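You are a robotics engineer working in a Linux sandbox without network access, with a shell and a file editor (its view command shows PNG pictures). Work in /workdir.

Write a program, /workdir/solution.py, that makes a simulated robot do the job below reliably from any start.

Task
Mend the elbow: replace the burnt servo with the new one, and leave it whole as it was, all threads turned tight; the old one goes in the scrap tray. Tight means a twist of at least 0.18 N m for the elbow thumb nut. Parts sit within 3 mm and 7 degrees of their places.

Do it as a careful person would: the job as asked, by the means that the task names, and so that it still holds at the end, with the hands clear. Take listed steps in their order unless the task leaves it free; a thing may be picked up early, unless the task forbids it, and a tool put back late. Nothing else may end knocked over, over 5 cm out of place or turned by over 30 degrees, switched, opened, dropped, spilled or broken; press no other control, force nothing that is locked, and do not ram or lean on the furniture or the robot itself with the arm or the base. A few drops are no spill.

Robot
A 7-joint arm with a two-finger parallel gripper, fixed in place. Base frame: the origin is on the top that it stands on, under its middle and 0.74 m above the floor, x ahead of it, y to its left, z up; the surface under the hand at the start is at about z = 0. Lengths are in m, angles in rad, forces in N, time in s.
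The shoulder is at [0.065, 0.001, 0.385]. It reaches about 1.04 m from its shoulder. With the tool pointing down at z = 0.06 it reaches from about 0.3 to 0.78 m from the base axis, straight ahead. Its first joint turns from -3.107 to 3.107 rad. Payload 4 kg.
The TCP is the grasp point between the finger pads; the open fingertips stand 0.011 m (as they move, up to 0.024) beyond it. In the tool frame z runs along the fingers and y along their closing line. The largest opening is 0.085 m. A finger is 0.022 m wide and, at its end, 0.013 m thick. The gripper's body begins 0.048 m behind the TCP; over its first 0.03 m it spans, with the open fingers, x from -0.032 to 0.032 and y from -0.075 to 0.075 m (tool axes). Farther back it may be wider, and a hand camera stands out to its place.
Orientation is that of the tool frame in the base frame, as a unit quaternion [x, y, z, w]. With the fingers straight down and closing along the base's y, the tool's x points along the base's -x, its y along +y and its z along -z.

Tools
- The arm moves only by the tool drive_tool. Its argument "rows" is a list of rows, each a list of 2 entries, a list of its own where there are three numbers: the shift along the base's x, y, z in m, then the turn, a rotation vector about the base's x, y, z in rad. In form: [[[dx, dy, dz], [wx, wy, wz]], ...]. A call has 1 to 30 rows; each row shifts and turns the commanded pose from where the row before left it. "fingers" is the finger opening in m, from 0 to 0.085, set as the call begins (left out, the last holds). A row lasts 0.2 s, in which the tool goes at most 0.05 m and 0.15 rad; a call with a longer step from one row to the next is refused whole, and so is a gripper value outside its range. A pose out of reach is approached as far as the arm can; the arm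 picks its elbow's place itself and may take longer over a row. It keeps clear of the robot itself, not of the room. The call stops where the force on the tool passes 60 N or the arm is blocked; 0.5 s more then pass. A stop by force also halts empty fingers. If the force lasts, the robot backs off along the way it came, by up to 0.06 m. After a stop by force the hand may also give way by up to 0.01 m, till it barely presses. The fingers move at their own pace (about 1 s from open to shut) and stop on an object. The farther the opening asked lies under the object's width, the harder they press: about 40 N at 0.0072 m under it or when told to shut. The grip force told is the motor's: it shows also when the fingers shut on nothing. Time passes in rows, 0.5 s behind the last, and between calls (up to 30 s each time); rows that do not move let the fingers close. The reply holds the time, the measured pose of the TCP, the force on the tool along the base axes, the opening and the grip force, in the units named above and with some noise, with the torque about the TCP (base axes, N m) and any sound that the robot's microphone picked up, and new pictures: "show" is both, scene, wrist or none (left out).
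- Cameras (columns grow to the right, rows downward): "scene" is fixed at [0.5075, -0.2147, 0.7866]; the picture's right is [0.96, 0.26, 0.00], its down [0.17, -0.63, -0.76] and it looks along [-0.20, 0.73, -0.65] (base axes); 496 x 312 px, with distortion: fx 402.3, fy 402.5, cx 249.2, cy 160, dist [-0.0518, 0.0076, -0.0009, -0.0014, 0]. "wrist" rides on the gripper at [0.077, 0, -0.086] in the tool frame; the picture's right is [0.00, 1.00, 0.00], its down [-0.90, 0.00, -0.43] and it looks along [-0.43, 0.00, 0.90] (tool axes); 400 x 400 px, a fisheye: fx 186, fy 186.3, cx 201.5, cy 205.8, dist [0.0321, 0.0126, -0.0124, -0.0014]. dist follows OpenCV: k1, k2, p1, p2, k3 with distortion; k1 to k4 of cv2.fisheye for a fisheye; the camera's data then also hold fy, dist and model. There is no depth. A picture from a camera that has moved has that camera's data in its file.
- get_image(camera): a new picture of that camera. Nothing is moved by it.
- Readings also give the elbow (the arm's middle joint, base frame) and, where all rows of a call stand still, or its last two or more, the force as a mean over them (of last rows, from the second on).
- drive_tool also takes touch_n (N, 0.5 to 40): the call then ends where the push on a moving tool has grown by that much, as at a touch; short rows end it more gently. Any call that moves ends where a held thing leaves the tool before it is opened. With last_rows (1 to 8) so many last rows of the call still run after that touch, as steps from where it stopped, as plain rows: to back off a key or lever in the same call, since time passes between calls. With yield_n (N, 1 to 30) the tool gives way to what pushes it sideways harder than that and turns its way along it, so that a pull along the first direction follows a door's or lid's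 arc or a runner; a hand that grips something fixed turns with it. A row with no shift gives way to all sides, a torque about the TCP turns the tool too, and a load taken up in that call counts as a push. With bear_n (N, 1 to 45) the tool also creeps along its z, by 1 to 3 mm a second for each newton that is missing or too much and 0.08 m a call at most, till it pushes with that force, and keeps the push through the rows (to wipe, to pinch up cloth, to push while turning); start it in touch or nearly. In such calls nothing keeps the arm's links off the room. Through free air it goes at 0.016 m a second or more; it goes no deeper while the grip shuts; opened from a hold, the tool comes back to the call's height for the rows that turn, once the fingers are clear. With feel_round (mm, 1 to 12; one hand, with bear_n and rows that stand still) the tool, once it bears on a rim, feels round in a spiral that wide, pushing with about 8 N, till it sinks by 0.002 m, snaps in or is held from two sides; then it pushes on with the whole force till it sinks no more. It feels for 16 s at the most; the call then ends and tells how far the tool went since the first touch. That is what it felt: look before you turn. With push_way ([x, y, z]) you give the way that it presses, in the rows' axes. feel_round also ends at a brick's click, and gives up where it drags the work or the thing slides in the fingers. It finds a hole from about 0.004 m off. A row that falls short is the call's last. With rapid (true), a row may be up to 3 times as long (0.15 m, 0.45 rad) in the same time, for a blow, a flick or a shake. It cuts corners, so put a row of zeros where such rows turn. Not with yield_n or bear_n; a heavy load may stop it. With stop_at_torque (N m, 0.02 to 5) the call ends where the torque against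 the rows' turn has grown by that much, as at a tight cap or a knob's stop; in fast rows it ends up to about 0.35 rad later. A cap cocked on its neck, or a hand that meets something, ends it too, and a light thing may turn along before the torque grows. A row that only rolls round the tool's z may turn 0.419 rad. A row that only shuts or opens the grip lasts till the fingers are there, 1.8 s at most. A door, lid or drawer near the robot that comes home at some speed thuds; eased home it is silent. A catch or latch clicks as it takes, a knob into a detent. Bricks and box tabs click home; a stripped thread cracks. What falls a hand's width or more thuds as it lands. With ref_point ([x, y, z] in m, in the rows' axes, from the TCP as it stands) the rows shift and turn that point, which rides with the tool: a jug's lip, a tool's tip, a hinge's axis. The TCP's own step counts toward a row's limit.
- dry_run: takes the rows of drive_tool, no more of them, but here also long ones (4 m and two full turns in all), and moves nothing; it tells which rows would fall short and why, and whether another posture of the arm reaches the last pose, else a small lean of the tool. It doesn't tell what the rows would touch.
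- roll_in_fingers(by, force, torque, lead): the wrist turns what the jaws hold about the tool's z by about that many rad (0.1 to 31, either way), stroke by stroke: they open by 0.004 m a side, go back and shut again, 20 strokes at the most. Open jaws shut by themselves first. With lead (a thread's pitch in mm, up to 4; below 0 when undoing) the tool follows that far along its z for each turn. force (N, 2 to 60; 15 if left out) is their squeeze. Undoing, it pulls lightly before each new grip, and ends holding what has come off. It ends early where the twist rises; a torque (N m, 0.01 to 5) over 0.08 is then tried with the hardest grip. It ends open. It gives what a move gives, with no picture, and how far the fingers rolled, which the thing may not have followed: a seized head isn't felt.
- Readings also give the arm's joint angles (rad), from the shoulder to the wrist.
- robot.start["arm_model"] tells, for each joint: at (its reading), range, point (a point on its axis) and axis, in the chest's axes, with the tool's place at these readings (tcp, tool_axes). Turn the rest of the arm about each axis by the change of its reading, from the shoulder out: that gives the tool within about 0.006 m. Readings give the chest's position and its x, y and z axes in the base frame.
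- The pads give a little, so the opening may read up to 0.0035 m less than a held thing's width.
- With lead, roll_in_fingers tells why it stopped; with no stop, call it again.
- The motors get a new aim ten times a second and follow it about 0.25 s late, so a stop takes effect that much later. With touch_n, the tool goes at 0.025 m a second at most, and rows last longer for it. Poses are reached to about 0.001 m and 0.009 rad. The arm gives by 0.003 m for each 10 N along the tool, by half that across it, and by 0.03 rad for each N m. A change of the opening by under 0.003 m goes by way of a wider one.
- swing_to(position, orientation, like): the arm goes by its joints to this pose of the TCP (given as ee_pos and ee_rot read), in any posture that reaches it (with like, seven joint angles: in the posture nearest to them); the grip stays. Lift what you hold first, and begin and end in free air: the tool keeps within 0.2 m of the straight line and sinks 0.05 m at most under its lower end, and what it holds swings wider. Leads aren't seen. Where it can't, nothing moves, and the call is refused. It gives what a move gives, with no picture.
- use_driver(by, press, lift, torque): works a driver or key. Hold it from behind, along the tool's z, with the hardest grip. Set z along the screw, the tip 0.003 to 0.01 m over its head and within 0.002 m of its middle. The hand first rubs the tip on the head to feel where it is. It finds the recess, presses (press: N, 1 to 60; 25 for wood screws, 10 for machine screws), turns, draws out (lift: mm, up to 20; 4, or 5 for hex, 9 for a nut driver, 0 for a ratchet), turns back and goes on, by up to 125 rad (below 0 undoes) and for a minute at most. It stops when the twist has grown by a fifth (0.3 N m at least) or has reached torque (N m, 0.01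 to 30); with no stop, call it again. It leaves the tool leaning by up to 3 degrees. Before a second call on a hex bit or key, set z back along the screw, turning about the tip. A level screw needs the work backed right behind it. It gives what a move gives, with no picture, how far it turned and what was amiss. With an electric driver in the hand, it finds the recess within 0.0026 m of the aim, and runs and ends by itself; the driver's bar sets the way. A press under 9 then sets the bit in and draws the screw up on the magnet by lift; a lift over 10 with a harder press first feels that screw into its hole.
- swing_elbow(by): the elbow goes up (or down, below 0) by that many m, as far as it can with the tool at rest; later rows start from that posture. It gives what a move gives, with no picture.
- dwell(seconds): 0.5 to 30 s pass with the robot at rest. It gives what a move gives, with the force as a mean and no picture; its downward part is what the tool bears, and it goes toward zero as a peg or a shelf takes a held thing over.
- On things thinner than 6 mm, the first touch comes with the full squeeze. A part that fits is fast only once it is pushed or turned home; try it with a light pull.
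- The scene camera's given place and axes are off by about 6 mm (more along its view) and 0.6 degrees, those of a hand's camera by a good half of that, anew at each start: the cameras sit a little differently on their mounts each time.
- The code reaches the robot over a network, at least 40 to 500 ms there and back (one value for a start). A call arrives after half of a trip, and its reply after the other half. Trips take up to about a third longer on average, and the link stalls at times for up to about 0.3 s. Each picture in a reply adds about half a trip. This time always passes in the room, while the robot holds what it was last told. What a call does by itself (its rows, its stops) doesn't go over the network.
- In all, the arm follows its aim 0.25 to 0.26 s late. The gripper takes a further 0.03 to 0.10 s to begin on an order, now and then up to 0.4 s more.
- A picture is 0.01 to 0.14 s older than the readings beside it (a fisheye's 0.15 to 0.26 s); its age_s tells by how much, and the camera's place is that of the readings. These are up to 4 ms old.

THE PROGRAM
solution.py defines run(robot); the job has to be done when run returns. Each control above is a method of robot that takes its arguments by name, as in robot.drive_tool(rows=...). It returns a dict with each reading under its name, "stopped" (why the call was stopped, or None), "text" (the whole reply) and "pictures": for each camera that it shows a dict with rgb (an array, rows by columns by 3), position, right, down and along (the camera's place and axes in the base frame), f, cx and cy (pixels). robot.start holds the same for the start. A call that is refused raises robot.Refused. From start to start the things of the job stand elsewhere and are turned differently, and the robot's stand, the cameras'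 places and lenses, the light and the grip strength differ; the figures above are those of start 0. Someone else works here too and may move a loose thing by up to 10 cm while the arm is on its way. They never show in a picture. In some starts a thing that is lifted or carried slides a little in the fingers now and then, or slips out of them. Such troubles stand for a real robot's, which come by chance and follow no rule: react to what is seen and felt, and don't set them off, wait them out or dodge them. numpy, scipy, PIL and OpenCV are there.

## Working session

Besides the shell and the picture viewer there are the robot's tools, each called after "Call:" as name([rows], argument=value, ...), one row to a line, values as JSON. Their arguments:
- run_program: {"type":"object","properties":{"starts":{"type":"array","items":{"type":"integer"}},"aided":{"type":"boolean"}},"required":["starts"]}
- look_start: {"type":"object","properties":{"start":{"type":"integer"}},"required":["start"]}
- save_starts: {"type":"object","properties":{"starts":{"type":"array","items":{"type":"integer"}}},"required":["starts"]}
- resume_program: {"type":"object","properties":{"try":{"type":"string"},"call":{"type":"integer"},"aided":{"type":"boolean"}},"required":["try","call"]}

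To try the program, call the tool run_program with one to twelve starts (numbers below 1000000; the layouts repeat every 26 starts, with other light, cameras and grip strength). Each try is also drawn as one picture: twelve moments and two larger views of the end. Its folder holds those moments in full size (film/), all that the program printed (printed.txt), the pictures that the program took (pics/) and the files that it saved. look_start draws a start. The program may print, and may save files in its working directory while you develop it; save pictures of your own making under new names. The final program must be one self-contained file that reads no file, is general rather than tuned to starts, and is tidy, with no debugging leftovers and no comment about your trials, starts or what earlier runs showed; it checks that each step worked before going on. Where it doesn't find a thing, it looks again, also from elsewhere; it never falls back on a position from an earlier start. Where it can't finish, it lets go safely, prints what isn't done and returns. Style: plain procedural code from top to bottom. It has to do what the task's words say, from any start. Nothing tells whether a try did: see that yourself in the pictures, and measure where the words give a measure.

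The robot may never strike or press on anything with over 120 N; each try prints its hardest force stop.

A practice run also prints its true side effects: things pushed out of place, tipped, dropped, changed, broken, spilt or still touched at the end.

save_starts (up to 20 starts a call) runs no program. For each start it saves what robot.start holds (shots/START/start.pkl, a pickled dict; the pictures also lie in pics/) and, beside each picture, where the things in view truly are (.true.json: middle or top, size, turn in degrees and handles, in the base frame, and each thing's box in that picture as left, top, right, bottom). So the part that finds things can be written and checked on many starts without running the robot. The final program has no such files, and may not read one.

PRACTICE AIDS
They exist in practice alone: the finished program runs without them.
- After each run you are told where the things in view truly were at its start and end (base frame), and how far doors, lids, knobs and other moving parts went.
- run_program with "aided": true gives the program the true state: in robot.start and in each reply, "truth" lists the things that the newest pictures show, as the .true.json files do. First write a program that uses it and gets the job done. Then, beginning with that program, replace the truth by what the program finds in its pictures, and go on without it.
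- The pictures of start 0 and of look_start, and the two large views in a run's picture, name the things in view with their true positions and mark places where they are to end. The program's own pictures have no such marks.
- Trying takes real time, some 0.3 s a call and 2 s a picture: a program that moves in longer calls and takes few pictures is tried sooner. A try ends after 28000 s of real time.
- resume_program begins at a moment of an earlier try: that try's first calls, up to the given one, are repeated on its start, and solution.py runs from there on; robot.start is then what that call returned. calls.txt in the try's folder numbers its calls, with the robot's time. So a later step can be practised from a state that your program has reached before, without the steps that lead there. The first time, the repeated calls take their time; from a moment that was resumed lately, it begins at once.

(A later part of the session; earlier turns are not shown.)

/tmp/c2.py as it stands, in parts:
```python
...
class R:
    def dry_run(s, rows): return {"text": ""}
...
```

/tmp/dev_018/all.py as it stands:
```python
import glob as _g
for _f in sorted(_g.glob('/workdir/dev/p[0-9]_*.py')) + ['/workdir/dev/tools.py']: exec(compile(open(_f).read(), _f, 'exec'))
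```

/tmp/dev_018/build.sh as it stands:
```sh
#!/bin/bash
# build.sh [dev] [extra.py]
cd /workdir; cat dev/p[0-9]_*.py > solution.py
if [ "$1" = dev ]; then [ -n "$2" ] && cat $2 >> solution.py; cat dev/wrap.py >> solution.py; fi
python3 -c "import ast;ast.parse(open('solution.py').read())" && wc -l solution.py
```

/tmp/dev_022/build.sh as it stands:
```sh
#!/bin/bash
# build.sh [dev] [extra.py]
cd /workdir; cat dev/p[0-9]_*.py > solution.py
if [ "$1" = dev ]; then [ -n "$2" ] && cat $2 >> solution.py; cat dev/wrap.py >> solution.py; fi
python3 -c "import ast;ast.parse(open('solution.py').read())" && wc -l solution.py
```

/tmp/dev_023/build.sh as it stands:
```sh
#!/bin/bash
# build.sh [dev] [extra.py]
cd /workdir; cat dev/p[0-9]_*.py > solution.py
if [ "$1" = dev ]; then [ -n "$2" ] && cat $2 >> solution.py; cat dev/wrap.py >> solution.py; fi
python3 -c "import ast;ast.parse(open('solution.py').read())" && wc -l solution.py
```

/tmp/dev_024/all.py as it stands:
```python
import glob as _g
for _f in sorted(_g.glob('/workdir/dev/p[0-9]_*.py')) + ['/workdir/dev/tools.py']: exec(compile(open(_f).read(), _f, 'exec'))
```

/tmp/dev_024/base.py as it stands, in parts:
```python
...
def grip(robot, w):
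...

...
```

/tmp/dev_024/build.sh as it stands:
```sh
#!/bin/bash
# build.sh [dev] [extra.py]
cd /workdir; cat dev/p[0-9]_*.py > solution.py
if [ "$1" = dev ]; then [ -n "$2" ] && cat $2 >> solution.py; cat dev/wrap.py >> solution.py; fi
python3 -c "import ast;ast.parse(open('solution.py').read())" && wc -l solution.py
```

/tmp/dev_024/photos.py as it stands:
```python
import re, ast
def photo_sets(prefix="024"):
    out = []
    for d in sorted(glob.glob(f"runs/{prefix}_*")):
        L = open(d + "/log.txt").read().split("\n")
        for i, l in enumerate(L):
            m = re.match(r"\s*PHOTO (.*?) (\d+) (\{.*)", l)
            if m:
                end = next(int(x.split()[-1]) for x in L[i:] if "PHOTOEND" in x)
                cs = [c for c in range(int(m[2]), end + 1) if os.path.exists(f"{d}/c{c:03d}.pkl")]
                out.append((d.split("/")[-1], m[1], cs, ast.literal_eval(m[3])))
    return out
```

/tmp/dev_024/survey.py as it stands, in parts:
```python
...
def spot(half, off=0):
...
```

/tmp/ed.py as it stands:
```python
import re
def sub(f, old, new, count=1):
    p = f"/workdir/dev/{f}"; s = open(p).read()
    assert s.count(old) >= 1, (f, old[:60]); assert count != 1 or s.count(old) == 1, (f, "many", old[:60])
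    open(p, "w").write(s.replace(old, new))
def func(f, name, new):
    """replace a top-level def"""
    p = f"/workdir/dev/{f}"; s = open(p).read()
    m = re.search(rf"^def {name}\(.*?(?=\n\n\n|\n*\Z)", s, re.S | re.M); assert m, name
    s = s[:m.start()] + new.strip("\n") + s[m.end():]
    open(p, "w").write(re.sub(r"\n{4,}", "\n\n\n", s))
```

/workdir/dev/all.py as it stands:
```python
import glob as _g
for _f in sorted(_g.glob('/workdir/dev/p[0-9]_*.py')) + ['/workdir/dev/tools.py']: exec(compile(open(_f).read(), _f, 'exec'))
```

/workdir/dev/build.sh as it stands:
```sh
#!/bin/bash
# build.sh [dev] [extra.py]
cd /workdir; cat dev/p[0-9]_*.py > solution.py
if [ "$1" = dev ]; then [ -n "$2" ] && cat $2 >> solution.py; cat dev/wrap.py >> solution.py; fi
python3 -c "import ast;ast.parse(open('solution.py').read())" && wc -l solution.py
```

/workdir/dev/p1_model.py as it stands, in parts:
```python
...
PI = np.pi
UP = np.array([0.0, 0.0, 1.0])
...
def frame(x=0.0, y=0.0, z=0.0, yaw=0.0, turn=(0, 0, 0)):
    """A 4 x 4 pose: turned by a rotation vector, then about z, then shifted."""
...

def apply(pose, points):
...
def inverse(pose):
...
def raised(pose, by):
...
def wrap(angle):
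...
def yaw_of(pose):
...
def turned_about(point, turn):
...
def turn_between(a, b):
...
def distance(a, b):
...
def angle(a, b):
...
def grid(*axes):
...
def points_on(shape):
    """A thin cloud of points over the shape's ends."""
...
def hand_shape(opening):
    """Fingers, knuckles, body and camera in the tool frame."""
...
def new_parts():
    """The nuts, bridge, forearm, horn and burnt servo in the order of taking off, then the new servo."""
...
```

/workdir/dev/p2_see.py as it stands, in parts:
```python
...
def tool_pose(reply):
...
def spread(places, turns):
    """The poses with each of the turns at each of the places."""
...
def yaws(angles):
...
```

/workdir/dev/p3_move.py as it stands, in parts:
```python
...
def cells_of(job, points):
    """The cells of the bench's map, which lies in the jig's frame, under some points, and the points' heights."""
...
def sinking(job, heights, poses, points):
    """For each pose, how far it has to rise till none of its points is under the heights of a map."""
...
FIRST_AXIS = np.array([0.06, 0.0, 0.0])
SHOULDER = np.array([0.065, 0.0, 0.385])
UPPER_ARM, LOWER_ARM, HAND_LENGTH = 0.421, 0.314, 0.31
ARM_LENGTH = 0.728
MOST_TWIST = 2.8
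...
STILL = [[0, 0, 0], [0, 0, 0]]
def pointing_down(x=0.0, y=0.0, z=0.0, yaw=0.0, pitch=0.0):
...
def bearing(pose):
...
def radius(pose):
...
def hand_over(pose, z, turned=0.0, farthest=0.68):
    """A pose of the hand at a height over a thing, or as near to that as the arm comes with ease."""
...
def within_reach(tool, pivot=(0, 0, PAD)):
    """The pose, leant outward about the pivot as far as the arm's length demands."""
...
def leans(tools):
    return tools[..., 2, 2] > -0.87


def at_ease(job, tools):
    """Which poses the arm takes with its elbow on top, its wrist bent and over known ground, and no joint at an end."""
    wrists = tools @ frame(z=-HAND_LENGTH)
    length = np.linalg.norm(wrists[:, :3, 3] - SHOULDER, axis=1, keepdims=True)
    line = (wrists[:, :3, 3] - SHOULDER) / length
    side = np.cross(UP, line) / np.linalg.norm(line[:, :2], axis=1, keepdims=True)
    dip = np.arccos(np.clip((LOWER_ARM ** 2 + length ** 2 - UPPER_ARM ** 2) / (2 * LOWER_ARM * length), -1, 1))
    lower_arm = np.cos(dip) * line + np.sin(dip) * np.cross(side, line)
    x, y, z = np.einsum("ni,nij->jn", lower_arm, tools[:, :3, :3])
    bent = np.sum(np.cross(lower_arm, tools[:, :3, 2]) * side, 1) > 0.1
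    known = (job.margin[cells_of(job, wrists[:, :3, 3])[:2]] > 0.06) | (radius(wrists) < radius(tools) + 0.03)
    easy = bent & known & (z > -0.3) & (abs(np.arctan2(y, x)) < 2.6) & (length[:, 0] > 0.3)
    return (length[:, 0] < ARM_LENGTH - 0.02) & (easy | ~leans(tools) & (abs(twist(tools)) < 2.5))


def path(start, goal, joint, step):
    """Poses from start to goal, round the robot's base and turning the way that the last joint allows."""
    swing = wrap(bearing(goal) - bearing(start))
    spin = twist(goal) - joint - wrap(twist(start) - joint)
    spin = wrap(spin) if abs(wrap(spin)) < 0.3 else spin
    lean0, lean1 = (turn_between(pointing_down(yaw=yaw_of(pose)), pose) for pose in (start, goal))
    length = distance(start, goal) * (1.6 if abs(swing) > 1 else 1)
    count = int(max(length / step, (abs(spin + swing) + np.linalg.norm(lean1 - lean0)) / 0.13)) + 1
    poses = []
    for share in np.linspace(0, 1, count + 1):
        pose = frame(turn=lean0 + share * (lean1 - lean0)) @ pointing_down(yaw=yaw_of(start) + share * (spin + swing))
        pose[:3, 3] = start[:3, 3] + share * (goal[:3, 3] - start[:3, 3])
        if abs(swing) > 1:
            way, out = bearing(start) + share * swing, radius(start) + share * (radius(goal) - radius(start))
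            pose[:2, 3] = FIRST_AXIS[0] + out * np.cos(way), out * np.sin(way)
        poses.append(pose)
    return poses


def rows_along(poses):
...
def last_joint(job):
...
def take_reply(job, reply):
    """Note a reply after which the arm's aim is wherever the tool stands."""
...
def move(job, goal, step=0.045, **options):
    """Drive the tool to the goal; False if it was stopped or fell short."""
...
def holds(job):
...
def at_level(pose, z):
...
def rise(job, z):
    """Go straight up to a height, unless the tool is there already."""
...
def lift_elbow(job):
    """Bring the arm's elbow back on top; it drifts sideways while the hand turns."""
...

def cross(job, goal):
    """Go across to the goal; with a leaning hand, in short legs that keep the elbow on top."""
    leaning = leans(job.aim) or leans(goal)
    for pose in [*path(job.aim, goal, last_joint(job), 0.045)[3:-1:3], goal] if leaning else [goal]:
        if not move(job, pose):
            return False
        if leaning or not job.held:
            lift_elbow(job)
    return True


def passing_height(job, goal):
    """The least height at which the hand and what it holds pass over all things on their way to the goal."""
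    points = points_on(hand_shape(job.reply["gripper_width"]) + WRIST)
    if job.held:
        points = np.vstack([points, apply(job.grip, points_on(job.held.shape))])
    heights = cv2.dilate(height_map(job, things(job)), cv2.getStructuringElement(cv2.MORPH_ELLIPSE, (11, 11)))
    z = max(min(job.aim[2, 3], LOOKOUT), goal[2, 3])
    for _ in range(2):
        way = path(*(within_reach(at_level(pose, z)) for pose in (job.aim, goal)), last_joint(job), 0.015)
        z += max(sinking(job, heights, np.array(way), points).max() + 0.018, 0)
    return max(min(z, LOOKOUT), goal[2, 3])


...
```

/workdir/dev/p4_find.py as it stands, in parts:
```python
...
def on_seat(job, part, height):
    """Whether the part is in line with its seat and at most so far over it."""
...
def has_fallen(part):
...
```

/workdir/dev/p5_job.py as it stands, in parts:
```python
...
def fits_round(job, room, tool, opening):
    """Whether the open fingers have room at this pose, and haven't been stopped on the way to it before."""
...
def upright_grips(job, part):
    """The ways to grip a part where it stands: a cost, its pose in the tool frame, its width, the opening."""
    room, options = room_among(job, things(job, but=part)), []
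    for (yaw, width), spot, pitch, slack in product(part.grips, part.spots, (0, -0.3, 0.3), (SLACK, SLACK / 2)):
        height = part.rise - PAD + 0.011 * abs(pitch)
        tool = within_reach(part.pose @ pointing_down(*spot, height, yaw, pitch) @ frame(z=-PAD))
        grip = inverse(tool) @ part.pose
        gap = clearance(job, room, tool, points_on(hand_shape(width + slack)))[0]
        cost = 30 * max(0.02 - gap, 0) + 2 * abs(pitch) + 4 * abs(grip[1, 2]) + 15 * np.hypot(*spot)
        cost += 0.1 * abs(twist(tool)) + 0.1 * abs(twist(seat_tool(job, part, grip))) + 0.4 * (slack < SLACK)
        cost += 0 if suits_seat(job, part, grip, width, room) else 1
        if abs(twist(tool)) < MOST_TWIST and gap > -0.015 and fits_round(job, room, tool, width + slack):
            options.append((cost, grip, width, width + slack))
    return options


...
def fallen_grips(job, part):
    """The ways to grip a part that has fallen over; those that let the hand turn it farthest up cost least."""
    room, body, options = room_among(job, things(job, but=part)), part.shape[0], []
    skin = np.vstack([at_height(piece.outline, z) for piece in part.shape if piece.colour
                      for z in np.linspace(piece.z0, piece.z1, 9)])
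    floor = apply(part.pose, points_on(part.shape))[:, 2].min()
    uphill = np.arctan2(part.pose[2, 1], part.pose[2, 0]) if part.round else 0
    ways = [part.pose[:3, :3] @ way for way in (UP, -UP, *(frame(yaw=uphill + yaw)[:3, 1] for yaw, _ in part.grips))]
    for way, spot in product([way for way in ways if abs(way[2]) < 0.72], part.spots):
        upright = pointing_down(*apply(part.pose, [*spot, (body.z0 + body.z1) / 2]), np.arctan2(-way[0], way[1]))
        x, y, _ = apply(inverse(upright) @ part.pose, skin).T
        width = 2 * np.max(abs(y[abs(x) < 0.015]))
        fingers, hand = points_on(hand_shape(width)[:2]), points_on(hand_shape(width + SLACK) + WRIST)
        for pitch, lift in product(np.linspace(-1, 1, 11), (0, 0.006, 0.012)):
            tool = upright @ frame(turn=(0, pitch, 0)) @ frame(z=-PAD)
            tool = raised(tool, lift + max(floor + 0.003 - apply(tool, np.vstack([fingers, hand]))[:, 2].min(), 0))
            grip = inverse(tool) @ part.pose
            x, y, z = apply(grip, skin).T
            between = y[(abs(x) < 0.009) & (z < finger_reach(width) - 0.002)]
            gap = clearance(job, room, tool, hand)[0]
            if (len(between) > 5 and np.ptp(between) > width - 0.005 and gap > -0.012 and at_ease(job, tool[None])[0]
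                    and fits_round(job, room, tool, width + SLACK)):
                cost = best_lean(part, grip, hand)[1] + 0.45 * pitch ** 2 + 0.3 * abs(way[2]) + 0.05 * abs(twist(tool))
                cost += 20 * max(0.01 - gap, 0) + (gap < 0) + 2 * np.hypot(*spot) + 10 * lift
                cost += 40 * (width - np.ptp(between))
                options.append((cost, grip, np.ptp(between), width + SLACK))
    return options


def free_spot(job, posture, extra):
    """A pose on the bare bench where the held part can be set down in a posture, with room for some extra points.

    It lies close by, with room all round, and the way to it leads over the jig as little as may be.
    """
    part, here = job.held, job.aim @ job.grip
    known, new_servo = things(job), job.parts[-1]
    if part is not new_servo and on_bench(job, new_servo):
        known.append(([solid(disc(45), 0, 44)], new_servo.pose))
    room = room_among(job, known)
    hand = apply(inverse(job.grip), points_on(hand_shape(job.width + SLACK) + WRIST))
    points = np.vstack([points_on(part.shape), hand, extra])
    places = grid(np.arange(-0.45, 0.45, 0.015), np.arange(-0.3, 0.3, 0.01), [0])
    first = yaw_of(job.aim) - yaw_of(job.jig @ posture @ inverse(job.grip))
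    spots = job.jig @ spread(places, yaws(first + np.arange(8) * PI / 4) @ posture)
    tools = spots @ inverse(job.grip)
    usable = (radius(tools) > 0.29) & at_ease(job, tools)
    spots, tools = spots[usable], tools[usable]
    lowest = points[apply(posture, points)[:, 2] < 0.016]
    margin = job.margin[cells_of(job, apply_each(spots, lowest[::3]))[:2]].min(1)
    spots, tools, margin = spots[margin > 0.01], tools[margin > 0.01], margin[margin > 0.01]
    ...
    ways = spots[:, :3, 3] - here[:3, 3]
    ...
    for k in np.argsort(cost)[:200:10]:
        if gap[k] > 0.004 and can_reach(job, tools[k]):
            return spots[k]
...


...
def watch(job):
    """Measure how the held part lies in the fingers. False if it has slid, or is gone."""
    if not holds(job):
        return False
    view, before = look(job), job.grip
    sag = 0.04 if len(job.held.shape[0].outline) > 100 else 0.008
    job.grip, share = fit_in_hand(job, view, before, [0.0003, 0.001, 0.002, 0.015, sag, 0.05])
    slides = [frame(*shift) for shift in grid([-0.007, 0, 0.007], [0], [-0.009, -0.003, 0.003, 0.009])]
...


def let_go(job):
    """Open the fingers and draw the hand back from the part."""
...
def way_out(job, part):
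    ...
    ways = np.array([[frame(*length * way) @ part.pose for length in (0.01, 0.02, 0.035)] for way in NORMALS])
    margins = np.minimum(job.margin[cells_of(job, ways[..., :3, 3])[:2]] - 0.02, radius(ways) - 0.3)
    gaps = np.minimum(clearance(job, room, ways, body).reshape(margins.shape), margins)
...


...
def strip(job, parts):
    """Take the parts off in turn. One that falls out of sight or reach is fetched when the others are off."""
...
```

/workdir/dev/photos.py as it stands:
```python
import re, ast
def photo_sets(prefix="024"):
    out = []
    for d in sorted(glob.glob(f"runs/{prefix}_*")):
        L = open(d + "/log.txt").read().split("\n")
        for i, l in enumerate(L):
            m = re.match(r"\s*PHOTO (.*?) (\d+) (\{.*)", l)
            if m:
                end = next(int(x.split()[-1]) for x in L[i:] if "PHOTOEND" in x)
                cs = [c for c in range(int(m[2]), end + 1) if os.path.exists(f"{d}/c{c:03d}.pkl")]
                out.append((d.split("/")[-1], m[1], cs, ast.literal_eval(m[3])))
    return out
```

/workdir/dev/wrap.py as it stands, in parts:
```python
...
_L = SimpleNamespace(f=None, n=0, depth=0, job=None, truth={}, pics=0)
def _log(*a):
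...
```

```bash
cd /workdir; cat > dev/span.py <<'EOF'
"""span.py RUN FROM TO [width]: a stretch of a log"""
import sys, re
a, b = int(sys.argv[2]), int(sys.argv[3]); W = int(sys.argv[4]) if len(sys.argv) > 4 else 170; n = 0
for l in open(f"/workdir/runs/{sys.argv[1]}/log.txt"):
    s = l.strip()
    if s.startswith("#"): n = int(s.split()[0][1:])
    if a <= n <= b and " swing " not in s:
        print(re.sub(r"np.float64|shares.*| guess.*|mean force.*|drive |'|STOP stopped in row|the force on the tool changed.*|F \[-?[01]\.\d, -?[01]\.\d, -?[01]\.\d\] ", "", s)[:W])
EOF
python3 dev/span.py 026_start107 192 224; echo; python3 dev/span.py 026_start107 241 252
```

```text
#193 t882 1 {fingers: (0.0658)} (-16.9 54.9 132.4 y50.5 t0.4) w66.4 q7 -1.83 el 0.71  
#194 t883 1  (-17.8 55.2 138.3 y50.5 t0.4) w66.4 q7 -1.83 el 0.72
#195 t885 3  (-13.8 59.8 138.6 y68.4 t4.0) w66.4 q7 -1.71 el 0.71
#196 t886 3  (-10.7 64.2 138.4 y86.7 t7.9) w66.4 q7 -1.53 el 0.70
#197 t888 3  (-8.6 70.1 138.3 y104.2 t11.5) w66.4 q7 -1.35 el 0.69
#198 t889 3  (-5.6 75.3 139.0 y122.4 t14.6) w66.4 q7 -1.14 el 0.69
#199 t891 4  (-2.3 80.6 138.7 y141.6 t18.6) w66.4 q7 -0.91 el 0.68
#200 t893 4  (0.4 86.6 137.3 y161.2 t22.1) w66.4 q7 -0.67 el 0.66
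#201 t894 4  (3.9 90.7 137.9 y179.9 t25.6) w66.4 q7 -0.42 el 0.65
#202 t896 3  (7.1 95.5 139.2 y-162.1 t29.2) w66.4 q7 -0.16 el 0.63
#203 t897 3  (9.3 99.3 138.2 y-145.5 t33.2) w66.4 q7 0.10 el 0.61
#204 t898 1  (10.5 102.1 138.2 y-140.7 t34.1) w66.4 q7 0.20 el 0.60
#205 t901 3 {touch_n: 4} (9.3 101.7 96.9 y-140.8 t34.1) w66.4 q7 0.17 el 0.58
#206 t902 1 {show: wrist} (9.3 101.9 96.9 y-140.8 t34.1) w66.4 q7 0.17 el 0.58
< confirm burnt servo True (-10.5 86.8 20.2 y-1.2 t81.9) TRUE (7.4 100.0 17.9 y-45.2 t0.0) tilt 98 
#207 t907 16 {touch_n: 4} (9.0 101.7 35.8 y-141.4 t32.8) w66.4 q7 0.14 el 0.54
#208 t908 1 {show: wrist} (9.0 101.8 36.1 y-141.3 t32.7) w66.4 q7 0.14 el 0.54
< confirm burnt servo True (-11.3 86.4 20.3 y-0.1 t82.6) TRUE (7.4 100.0 17.9 y-45.2 t0.0) tilt 98 
< confirm burnt servo True (-10.0 87.0 20.6 y1.7 t82.7) TRUE (7.4 100.0 17.9 y-45.2 t0.0) tilt 98 
#209 t910 1 {fingers: 0} (8.9 102.1 36.8 y-141.3 t32.8) w47.6 q7 0.13 el 0.54  
> put_down burnt servo
< free_spot burnt servo (435.0 140.0 0.6 y118.6 t7.5)
#211 t913 7 {touch_n: 15} (9.7 102.1 54.0 y-141.3 t32.7) w47.3 q7 0.14 el 0.55
#212 t915 2  (9.4 100.4 123.6 y-141.4 t32.8) w47.3 q7 0.19 el 0.60
#213 t916 3  (104.8 110.5 124.8 y-141.2 t12.1) w47.3 q7 0.29 el 0.61
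#214 t918 3  (199.3 113.7 124.2 y-141.0 t8.8) w47.3 q7 0.44 el 0.59
#216 t922 3  (297.5 119.0 124.8 y-141.8 t29.6) w46.2 q7 0.90 el 0.56
#217 t923 3  (392.4 127.4 122.2 y-141.4 t50.5) w46.2 q7 1.23 el 0.45
#219 t927 1  (423.9 130.7 121.9 y-141.4 t57.4) w46.2 q7 1.79 el 0.46
#220 t928 1  (424.5 128.7 92.6 y-141.5 t57.3) w46.2 q7 1.81 el 0.43
#221 t931 3 {touch_n: 4} (422.6 130.1 48.2 y-141.6 t57.4) w46.2 q7 1.86 el 0.39
#222 t935 19 {touch_n: 2.5} (422.6 129.0 25.9 y-141.6 t57.3) w46.2 q7 1.87 el 0.37  15: 
#223 t936 1 {fingers: (0.064)} (422.6 129.0 25.8 y-141.6 t57.4) w64.1 q7 1.87 el 0.37  
#224 t938 5  (390.2 103.2 52.7 y-141.6 t57.5) w64.1 q7 1.98 el 0.41
> find burnt servo

#241 t976 1 {show: wrist} (387.5 109.8 115.5 y57.8 t16.2) w64.1 q7 -2.00 el 0.44
< pose_from burnt servo (437.6 140.6 -1.0 y124.4 t0.0) tilt 0 TRUE (437.5 141.1 -0.2 y124.8 t0.0) tilt 0 [[2.23, 0.0, 0.0, 0.0, 0.73]]
< find burnt servo None (437.6 140.6 -1.0 y124.4 t0.0) TRUE (437.5 141.1 -0.2 y124.8 t0.0) tilt 0 
< grasp False grip [-11.9  -0.4  26. ] [51.8  1.4] (401.0 119.5 92.2 y-19.8 t73.4)  
> grasp burnt servo
#243 t992 1 {fingers: 0.062} (387.5 109.8 115.5 y57.8 t16.2) w61.8 q7 -2.00 el 0.44  
#244 t998 22  (431.5 141.7 116.7 y-147.9 t24.5) w61.8 q7 0.65 el 0.44
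#245 t999 1 {touch_n: 4} (431.3 140.8 99.5 y-148.1 t24.6) w61.8 q7 0.65 el 0.43
#246 t1000 1 {show: wrist} (431.4 140.9 99.8 y-148.1 t24.6) w61.8 q7 0.65 el 0.43
< confirm burnt servo True (437.2 140.8 -1.0 y124.7 t0.0) TRUE (437.5 141.1 -0.2 y124.8 t0.0) tilt 0 
#247 t1004 15 {touch_n: 4} (431.1 140.4 40.2 y-148.1 t24.6) w61.8 q7 0.65 el 0.39
#248 t1005 1 {show: wrist} (431.1 140.4 40.1 y-148.1 t24.6) w61.8 q7 0.65 el 0.39
< confirm burnt servo True (437.1 140.7 -1.0 y124.8 t0.0) TRUE (437.5 141.1 -0.2 y124.8 t0.0) tilt 0 
< confirm burnt servo True (437.2 140.8 -1.0 y124.8 t0.0) TRUE (437.5 141.1 -0.2 y124.8 t0.0) tilt 0 
#249 t1008 1 {fingers: 0} (431.2 140.4 40.3 y-148.1 t24.6) w48.7 q7 0.65 el 0.38  
#250 t1009 1 {fingers: 0.062} (431.2 140.5 40.3 y-148.1 t24.6) w62.3 q7 0.65 el 0.38  
#251 t1011 5  (408.5 141.9 84.4 y-148.1 t24.6) w62.3 q7 0.71 el 0.47
< grasp False grip [-9.2 -6.9 39.9] [19.5 13.6] (414.6 142.2 43.3 y124.8 t0.0)  
> grasp burnt servo
```

```bash
cd /workdir; cat > dev/extra.py <<'EOF'
def run(robot):
    job = SimpleNamespace(robot=robot, parts=new_parts(), mount=np.zeros(6), jig=None, tray=None, held=None, blocked=[])
    take_reply(job, robot.start); _L.job = job
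    rise(job, 0.36)
    way = np.radians(-25)
    def show(tag): print(tag, np.round(job.reply["joint angles"], 2), np.round(apply(inverse(frame(*FIRST_AXIS, yaw=way)), job.reply["elbow"]), 2), "err %.1f %.1f" % (1000 * distance(job.aim, tool_pose(job.reply)), np.degrees(angle(job.aim, tool_pose(job.reply)))), job.reply["stopped"] or "")
    def rows(a, b, n): 
        t = turn_between(a, b); return [[((b[:3, 3] - a[:3, 3]) / n).tolist(), (t / n).tolist()]] * n
    def go(b, n=10):
        take_reply(job, job.robot.drive_tool(rows=rows(job.aim, b, n))); job.aim = b
    for r, tw, off in ((0.6, 0, 0), (0.52, 0.8, 0), (0.68, 1.57, 0), (0.6, 0, 0.15), (0.6, -1.57, 0.3)):
        up = hand_over(frame(*FIRST_AXIS, yaw=way) @ frame(r), 0.3, tw)
        move(job, up); show("up  %s" % ((r, tw, off),))
        take_reply(job, job.robot.swing_elbow(by=0.3)); go(at_level(up, 0.17), 5); up = job.aim; show(" swung")
        axis = frame(yaw=way + off)[:3, 1]
        le = turned_about(up[:3, 3], -0.95 * axis) @ up
        go(le); show(" lean"); go(raised(le, -0.1), 5); show(" down"); go(le, 5); go(up); show(" back"); go(at_level(up, 0.3), 5)
EOF
dev/build.sh dev dev/extra.py
```

```text
1685 solution.py
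```

Call:
run_program(starts=[0])

```text
start 0: the program ran to its end; ended at 89 s after 41 calls; force stops 0; side effects: none; picture: runs/027_start0/film.png
truly, at the start (base frame, m): new servo middle [0.124, 0.261, 0.022], turned -131.0 degrees; forearm link middle [0.34, 0.416, 0.083], turned 45.0 degrees; bearing bridge middle [0.294, 0.371, 0.089], turned 45.0 degrees; elbow thumb nut middle [0.33, 0.335, 0.102], turned 45.0 degrees; elbow thumb nut middle [0.259, 0.406, 0.102], turned 45.0 degrees; burnt servo middle [0.286, 0.363, 0.044], turned 45.0 degrees; scrap top [0.461, 0.684, 0.004], turned 80.0 degrees; elbow leaflet middle [0.045, 0.446, 0.133], turned 58.0 degrees
truly, at the end (base frame, m): new servo middle [0.124, 0.261, 0.022], turned -131.0 degrees; forearm link middle [0.34, 0.416, 0.083], turned 45.0 degrees; bearing bridge middle [0.294, 0.371, 0.089], turned 45.0 degrees; elbow thumb nut middle [0.33, 0.335, 0.102], turned 45.0 degrees; elbow thumb nut middle [0.259, 0.406, 0.102], turned 45.0 degrees; burnt servo middle [0.286, 0.363, 0.044], turned 45.0 degrees; scrap top [0.461, 0.684, 0.004], turned 80.0 degrees
up  (0.6, 0, 0) [-0.13  0.84  0.72  1.05 -0.52  1.41  0.31] [0.3  0.09 0.66] err 1.4 0.2 
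 swung [-0.26  0.93  0.38  1.22 -0.34  1.06  0.22] [0.33 0.06 0.63] err 0.7 0.4 
 lean [-0.63  0.87 -0.25  2.18 -0.1  -0.85  0.24] [ 0.31 -0.06  0.66] err 1.7 0.4 
 down [-0.61  1.15 -0.21  2.11 -0.04 -1.06  0.22] [ 0.37 -0.07  0.56] err 0.7 0.3 
 back [-0.3   0.91  0.29  1.23 -0.26  1.03  0.18] [0.33 0.04 0.64] err 2.0 0.3 
up  (0.52, 0.8, 0) [-0.38  0.58  0.11  1.41 -0.07  1.16  0.85] [0.23 0.01 0.74] err 0.9 0.4 
 swung [-0.38  0.76  0.11  1.55 -0.1   0.84  0.89] [0.29 0.01 0.69] err 2.7 0.3 
 lean [-0.53  0.86 -0.11  2.44 -0.04 -1.1   0.9 ] [ 0.32 -0.03  0.66] err 0.4 0.2 
 down [-0.52  1.21 -0.09  2.34 -0.01 -1.35  0.91] [ 0.39 -0.04  0.54] err 2.1 0.3 
 back [-0.35  0.76  0.14  1.56 -0.13  0.84  0.91] [0.29 0.02 0.69] err 0.7 0.3 
up  (0.68, 1.57, 0) [-0.44  1.06 -0.01  0.45  0.01  1.64  1.58] [ 0.37 -0.01  0.59] err 1.5 0.6 
 swung [-0.44  1.12 -0.02  0.74  0.02  1.28  1.56] [ 0.37 -0.01  0.57] err 1.5 0.3 
 lean [-0.42  0.9   0.02  1.92  0.   -0.63  1.55] [0.33 0.   0.65] err 1.1 0.5 
 down [-0.42  1.14  0.02  1.86  0.   -0.81  1.55] [0.38 0.   0.56] err 0.7 0.5 
 back [-0.44  1.12 -0.01  0.74  0.02  1.28  1.56] [ 0.38 -0.01  0.57] err 0.6 0.3 
up  (0.6, 0, 0.15) [-0.3   0.79  0.3   1.03 -0.21  1.35  0.12] [0.3  0.03 0.68] err 0.8 0.6 
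 swung [-0.31  0.91  0.26  1.22 -0.24  1.04  0.16] [0.33 0.03 0.64] err 1.8 0.2 
 lean [-0.93  0.96 -0.55  2.16 -0.04 -0.79  0.42] [ 0.3  -0.17  0.63] err 2.1 0.4 
 down [-0.91  1.23 -0.49  2.09  0.07 -0.96  0.44] [ 0.35 -0.19  0.53] err 2.0 0.4 
 back [-0.3   0.91  0.28  1.23 -0.26  1.04  0.18] [0.33 0.04 0.64] err 2.4 0.2 
up  (0.6, -1.57, 0.3) [-0.15  0.82  0.66  1.06 -0.48  1.4  -1.28] [0.3  0.08 0.67] err 1.0 0.3 
 swung [-0.3   0.92  0.27  1.22 -0.25  1.04 -1.4 ] [0.33 0.04 0.64] err 0.9 0.2 
 lean [-1.21  1.1  -0.84  2.11 -0.07 -0.62 -0.91] [ 0.26 -0.26  0.58] err 1.0 0.2 
 down [-1.19  1.36 -0.76  2.03  0.09 -0.74 -0.87] [ 0.3  -0.29  0.47] err 2.3 0.2 
 back [-0.29  0.92  0.3   1.22 -0.28  1.05 -1.39] [0.33 0.04 0.64] err 1.1 0.2 
calls 41 cpu 1
```

```bash
cd /workdir; cp -r dev /tmp/dev_026; cat > /tmp/e3.py <<'EOF'
exec(open('/workdir/dev/ed.py').read())
func("p3_move.py", "twist", '''
def heading(tool):
    """The yaw that the tool has once its lean is taken out."""
    return np.arctan2(-tool[..., 0, 1] - tool[..., 1, 0], tool[..., 1, 1] - tool[..., 0, 0])


def plumb(tool):
    return pointing_down(*tool[:3, 3], heading(tool))


def twist(tool):
    """About what the last joint reads at this pose; at 0 the hand's camera is on the far side."""
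    return wrap(heading(tool) - bearing(tool) + PI)
''')
sub("p3_move.py", "return tools[..., 2, 2] > -0.87", "return tools[..., 2, 2] > -0.94")
func("p3_move.py", "at_ease", '''
def at_ease(job, tools):
    """Which poses the arm takes with its elbow on top, its wrist over known ground, and no joint near an end."""
    wrists = tools @ frame(z=-HAND_LENGTH)
    length = np.linalg.norm(wrists[:, :3, 3] - SHOULDER, axis=1, keepdims=True)
    line = (wrists[:, :3, 3] - SHOULDER) / length
    side = np.cross(UP, line) / np.linalg.norm(line[:, :2], axis=1, keepdims=True)
    dip = np.arccos(np.clip((LOWER_ARM ** 2 + length ** 2 - UPPER_ARM ** 2) / (2 * LOWER_ARM * length), -1, 1))
    lower_arm = np.cos(dip) * line + np.sin(dip) * np.cross(side, line)
    x, y, z = np.einsum("ni,nij->jn", lower_arm, tools[:, :3, :3])
    bent = (np.sum(np.cross(lower_arm, tools[:, :3, 2]) * side, 1) > 0.15) & (abs(np.arctan2(y, x)) < 2.6)
    in_line = abs(np.sum(tools[:, :3, 2] * side, 1)) < 0.06
    known = (job.margin[cells_of(job, wrists[:, :3, 3])[:2]] > 0.06) | (radius(wrists) < radius(tools) + 0.03)
    in_reach = (radius(wrists) > 0.26) & (length[:, 0] < ARM_LENGTH - 0.02) & (z > -0.3) & (abs(twist(tools)) < 2.6)
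    return (bent | in_line) & known & in_reach
''')
sub("p3_move.py", "    lean0, lean1 = (turn_between(pointing_down(yaw=yaw_of(pose)), pose) for pose in (start, goal))", "    lean0, lean1 = (turn_between(plumb(pose), pose) for pose in (start, goal))")
sub("p3_move.py", "pointing_down(yaw=yaw_of(start) + share * (spin + swing))", "pointing_down(yaw=heading(start) + share * (spin + swing))")
func("p3_move.py", "can_reach", '''
def stops(start, goal):
    """The poses between which the hand goes across; it leans far only on the spot."""
    return [start, *[plumb(pose) for pose in (start, goal) if leans(pose)], goal]


def route(job, goal, z, step):
    """Poses along the way across to the goal, at a height."""
    poses = [within_reach(at_level(pose, z)) for pose in stops(job.aim, goal)]
    return [pose for a, b in zip(poses, poses[1:]) for pose in path(a, b, last_joint(job), step)]


def can_reach(job, tool):
    """Whether the arm can come over this pose and go down to it."""
    poses = route(job, tool, max(job.aim[2, 3], tool[2, 3] + 0.06), 1)
    poses = [job.aim, *poses[1:-1:3], poses[-1], tool]
    return "would fall short" not in job.robot.dry_run(rows=rows_along(poses))["text"]
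''')
func("p3_move.py", "cross", '''
def cross(job, goal):
    for pose in stops(job.aim, goal)[1:]:
        if not move(job, pose):
            return False
        if pose is not goal or not job.held:
            lift_elbow(job)
    return True
''')
sub("p3_move.py", """        way = path(*(within_reach(at_level(pose, z)) for pose in (job.aim, goal)), last_joint(job), 0.015)
        z += max(sinking(job, heights, np.array(way), points).max() + 0.018, 0)""", """        z += max(sinking(job, heights, np.array(route(job, goal, z, 0.015)), points).max() + 0.018, 0)""")
sub("p5_job.py", "product(np.linspace(-1, 1, 11), (0, 0.006, 0.012))", "product(np.linspace(-0.6, 0.6, 13), (0, 0.006, 0.012))")
sub("p5_job.py", """        if abs(twist(tool)) < MOST_TWIST and gap > -0.015 and fits_round(job, room, tool, width + slack):""",
"""        square = abs(twist(tool)) < MOST_TWIST and abs(grip[1, 2]) < 0.17
        if square and gap > -0.015 and fits_round(job, room, tool, width + slack):""")
sub("p5_job.py", '''def free_spot(job, posture, extra):''', '''def spots_for(job, posture):
    """Poses of the held part all over the bench; a hand that leans for it does so in the plane of the arm."""
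    tool = posture @ inverse(job.grip)
    if not leans(tool):
        places = grid(np.arange(-0.45, 0.45, 0.015), np.arange(-0.3, 0.3, 0.01), [0])
        turns = heading(job.aim) - heading(job.jig @ tool) + np.arange(8) * PI / 4
        return job.jig @ spread(places, yaws(turns) @ posture)
    turns = yaws(np.array([0, PI]) - np.arctan2(tool[1, 2], tool[0, 2])) @ frame(*-tool[:2, 3]) @ posture
    ahead = spread(grid(np.arange(0.3, 0.7, 0.01), [0], [0]), turns)
    planes = frame(*FIRST_AXIS) @ yaws(bearing(job.jig) + np.arange(-1, 1, 0.02))
    return np.concatenate(planes[:, None] @ ahead)


def free_spot(job, posture, extra):''')
sub("p5_job.py", """    places = grid(np.arange(-0.45, 0.45, 0.015), np.arange(-0.3, 0.3, 0.01), [0])
    first = yaw_of(job.aim) - yaw_of(job.jig @ posture @ inverse(job.grip))
    spots = job.jig @ spread(places, yaws(first + np.arange(8) * PI / 4) @ posture)
    tools""", """    spots = spots_for(job, posture)
    tools""")
sub("p5_job.py", "margins = np.minimum(job.margin[cells_of(job, ways[..., :3, 3])[:2]] - 0.02, radius(ways) - 0.3)", "margins = np.minimum(job.margin[cells_of(job, ways[..., :3, 3])[:2]] - 0.02, 0.2 - abs(radius(ways) - 0.5))")
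sub("p5_job.py", """    if not holds(job):
        let_go(job)
        return False
    if has_fallen(part):""", """    if not holds(job):
        job.blocked += [] if on_seat(job, part, part.lead) else [job.aim]
        let_go(job)
        return False
    if has_fallen(part):""")
EOF
python3 /tmp/e3.py; cat /tmp/c2.py
```

```text
exec(open('dev/all.py').read()); exec(open('dev/photos.py').read())
S = photo_sets()
class R:
    def dry_run(s, rows): return {"text": ""}
for k in [int(a) for a in sys.argv[1:]] or (0, 1, 2, 4, 5, 10, 11, 13, 14, 15, 16, 17, 19):
    run, name, cs, t = S[k]
    job, r, v0 = job_at(run, cs[0]); part = next(p for p in job.parts if p.name == name); job.robot = R()
    views = [job_at(run, c)[2] for c in cs[1:]]
    part.pose = pose_from(job, part, views, glimpse(job, part, v0, [])); t0 = time.time()
    o = sorted(fallen_grips(job, part), key=lambda o: o[0])
    print(k, name, "tilt %.0f r %.2f" % (np.degrees(tilt(part.pose)), radius(part.pose)), len(o), "%.1fs" % (time.time() - t0), end=" ")
    if not o: print(); continue
    _, job.grip, job.width, _ = o[0]; tool = part.pose @ inverse(job.grip); job.aim = tool; job.held = part; job.reply["joint angles"][6] = twist(tool)
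    posture, drop = landing(job)
    print("pick lean %.0f w %.0f twist %.1f" % (180 - np.degrees(tilt(tool)), job.width * 1000, twist(tool)), "left %.0f" % np.degrees(tilt(posture)), end=" ")
    try:
        s = free_spot(job, posture, apply(drop, points_on(part.shape))); T = s @ inverse(job.grip)
        print("set lean %.0f twist %.1f r %.2f way %.2f" % (180 - np.degrees(tilt(T)), twist(T), radius(T), distance(T, tool)))
    except RuntimeError as e: print(e)
```

```bash
cd /workdir; OMP_NUM_THREADS=1 python3 /tmp/c2.py
```

```text
0 front nut tilt 90 r 0.78 36 2.1s pick lean 34 w 27 twist 0.5 left 15 set lean 40 twist 0.0 r 0.46 way 0.34
1 back nut tilt 90 r 0.32 9 1.9s pick lean 0 w 27 twist -2.2 left 39 set lean 52 twist 0.0 r 0.67 way 0.39
2 bridge tilt 84 r 0.33 102 1.8s pick lean 0 w 10 twist 1.2 left 44 set lean 40 twist 1.7 r 0.63 way 0.30
4 horn tilt 83 r 0.67 89 1.2s pick lean 23 w 28 twist 0.2 left 25 set lean 34 twist 0.0 r 0.44 way 0.22
5 front nut tilt 89 r 0.31 54 0.4s pick lean 6 w 27 twist -0.7 left 26 set lean 57 twist -0.0 r 0.61 way 0.32
10 burnt servo tilt 91 r 0.44 98 0.5s pick lean 23 w 45 twist -1.5 left 5 set lean 63 twist 0.0 r 0.59 way 0.15
11 new servo tilt 90 r 0.35 34 1.4s pick lean 0 w 25 twist 1.2 left 39 set lean 52 twist 0.0 r 0.42 way 0.30
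13 forearm tilt 171 r 0.32 102 0.7s pick lean 34 w 27 twist -0.2 left 74 set lean 63 twist 0.1 r 0.69 way 0.38
14 horn tilt 147 r 0.58 3 1.2s pick lean 23 w 30 twist -0.5 left 78 set lean 52 twist 0.1 r 0.54 way 0.05
15 burnt servo tilt 91 r 0.62 93 0.8s pick lean 34 w 45 twist 1.1 left 11 set lean 46 twist 0.0 r 0.41 way 0.30
16 new servo tilt 92 r 0.38 12 0.2s pick lean 0 w 45 twist -2.4 left 29 set lean 63 twist 0.0 r 0.64 way 0.51
17 front nut tilt 92 r 0.83 27 0.5s pick lean 34 w 27 twist -0.1 left 17 set lean 40 twist 0.0 r 0.50 way 0.31
19 forearm tilt 174 r 0.79 44 1.0s pick lean 34 w 26 twist 0.2 left 88 set lean 63 twist -0.0 r 0.30 way 0.49
```

```bash
cd /workdir; cat >> /tmp/c2.py <<'EOF'
    if len(sys.argv) > 1:
        print(np.round(inverse(frame(*FIRST_AXIS, yaw=bearing(T))) @ T, 3), radius(T @ frame(z=-HAND_LENGTH)), "camera low", apply(T, points_on(hand_shape(0.04)[-1:]))[:, 2].min())
EOF
OMP_NUM_THREADS=1 python3 /tmp/c2.py 11 19 10
```

```text
11 new servo tilt 90 r 0.35 34 0.7s pick lean 0 w 25 twist 1.2 left 39 set lean 52 twist 0.0 r 0.42 way 0.30
[[ 0.622  0.    -0.783  0.42 ]
 [-0.    -1.     0.    -0.   ]
 [-0.783  0.    -0.622  0.036]
 [ 0.     0.     0.     1.   ]] 0.66283134198452 camera low 4.619667282338563e-05
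19 forearm tilt 174 r 0.79 44 0.9s pick lean 34 w 26 twist 0.2 left 88 set lean 63 twist -0.0 r 0.30 way 0.49
[[ 0.454 -0.    -0.891  0.3  ]
 [-0.    -1.     0.    -0.   ]
 [-0.891  0.    -0.454  0.074]
 [ 0.     0.     0.     1.   ]] 0.5762742816190448 camera low 0.014537120341268188
10 burnt servo tilt 91 r 0.44 98 0.5s pick lean 23 w 45 twist -1.5 left 5 set lean 63 twist 0.0 r 0.59 way 0.15
[[ 0.454 -0.     0.891  0.59 ]
 [-0.    -1.    -0.     0.   ]
 [ 0.891 -0.    -0.454  0.025]
 [ 0.     0.     0.     1.   ]] 0.3137257183809553 camera low 0.09205951023769016
```

```bash
cd /workdir; for d in runs/02[1236]_*; do awk -v d=${d#runs/} '/^> /{step=$2" "$3" "$4} /left the tool/{s=$0; sub(/^ */,"",s); print d, step, "|", prev, "|", substr(s,1,75), substr(s, index(s,"in row"), 10)} /^ *#/{prev=$0; sub(/^ */,"",prev); sub(/F \[.*/,"",prev)}' $d/log.txt; done | sed 's/drive //g; s/F \[[^]]*\]//' | cut -c1-230
```

```text
021_start105 take_off front nut | #38 t296 6  (-60.6 119.9 171.2 y89.9 t0.3)  | #39 t301 6 {'touch_n': 4} (-60.5 120.5 54.1 y90.0 t0.4) F [0.5, 0.7,  in row 6: 
021_start105 take_off back nut | #61 t524 swing 0 {'by': 0.3} (1.5 50.7 151.3 y10.0 t0.6)  | #62 t529 26  (-109.3 -102.1 151.4 y-149.1 t0.3)  w0. in row 24:
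021_start123 put_on new servo | #158 t722 2  (-358.1 -95.3 109.5 y110.0 t0.4)  | #159 t724 22  (-227.1 -59.1 108.8 y169.9 t0.7)  w0 in row 10:
021_start123 put_on new servo | #177 t755 2  (-296.5 -78.2 112.2 y139.3 t0.1)  | #178 t758 18  (-145.4 -36.5 111.0 y-151.6 t0.1)  w0 in row 11:
021_start129 take_off front nut | #37 t282 30  (191.6 -87.6 149.2 y-179.8 t0.2)  | #38 t284 5 {'touch_n': 4} (191.7 -88.1 147.2 y-179.8 t0.1) F [-0.1, - in row 1: 
022_start108 take_off back nut | #61 t519 swing 0 {'by': 0.3} (60.0 128.5 150.1 y90.5 t0.3)  | #62 t520 5 {'touch_n': 4} (59.8 128.6 150.1 y90.5 t0.3) F [-0.8, 0.5, in row 1: 
023_start133 put_on forearm  | #206 t787 3  (58.8 121.3 148.6 y-179.5 t0.1)  | #207 t788 3  (58.4 119.3 147.6 y-179.6 t0.2)  w0.0  in row 1: 
023_start140 put_on new servo | #169 t718 4  (-90.4 117.9 171.5 y89.5 t4.2)  | #170 t719 2  (-89.0 119.0 115.5 y89.4 t4.0)  w0.1 q in row 2: 
023_start144 put_on new servo | #162 t741 15  (-10.4 2.0 160.7 y-90.4 t0.5)  | #163 t742 1  (-11.2 1.8 143.6 y-90.3 t0.5)  w0.0 q in row 1: 
026_start105 put_on forearm  | #230 t842 2  (196.7 -121.7 128.7 y-179.5 t0.1)  | #231 t843 5  (187.4 -112.4 127.0 y-179.5 t0.1)  w0.1 in row 2: 
026_start105 put_on forearm  | #257 t898 2  (194.2 -97.2 122.1 y-175.2 t0.3)  | #258 t899 4  (193.1 -95.9 122.5 y-175.2 t0.5)  w0. in row 1: 
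026_start105 put_on forearm  | #293 t963 4  (183.9 -119.9 200.7 y-130.5 t45.7)  | #294 t964 4  (184.6 -119.7 201.3 y-130.4 t45.8)  w0 in row 1: 
026_start107 scrap burnt servo | #133 t717 2  (-8.7 -0.5 138.6 y90.0 t0.2)  | #134 t720 7  (239.6 8.4 137.3 y107.4 t0.8)  w0.0 q7 in row 7: 
026_start129 put_on new servo | #170 t725 2  (-209.4 42.8 110.9 y-129.4 t0.2)  | #171 t728 19  (-94.0 17.9 110.1 y148.6 t0.2)  w0.2 in row 13:
```

```bash
cd /workdir; cat > dev/extra.py <<'EOF'
# practice only: now and then open the fingers in the middle of a carry, to exercise the recovery
_move, _D = move, SimpleNamespace(rng=None, count={})
def move(job, goal, step=0.045, **options):
    if job.held and not options and holds(job) and job.aim[2, 3] > 0.085:
        _D.rng = _D.rng or np.random.default_rng(int(abs(job.jig[0, 3]) * 1e8))
        name = job.held.name
        chance = (0.12 if job.held.screwed else 0.5 if "servo" in name else 0.25) * 0.3 ** _D.count.get(name, 0)
        if _D.rng.random() < chance and sum(_D.count.values()) < 5:
            _D.count[name] = _D.count.get(name, 0) + 1
            rows = rows_along(path(job.aim, within_reach(goal, job.grip[:3, 3]), last_joint(job), step))
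            k = _D.rng.integers(0, min(len(rows), 29) + 1)
            _log("DROP", name)
            if k: job.robot.drive_tool(rows=rows[:k])
            job.robot.drive_tool(rows=(rows[k:k + 2] + [STILL])[:2], fingers=min(job.width + 0.02, 0.085))
            take_reply(job, job.robot.drive_tool(rows=[STILL], fingers=0))
            return False
    return _move(job, goal, step, **options)
EOF
dev/build.sh dev dev/extra.py
```

```text
1715 solution.py
```

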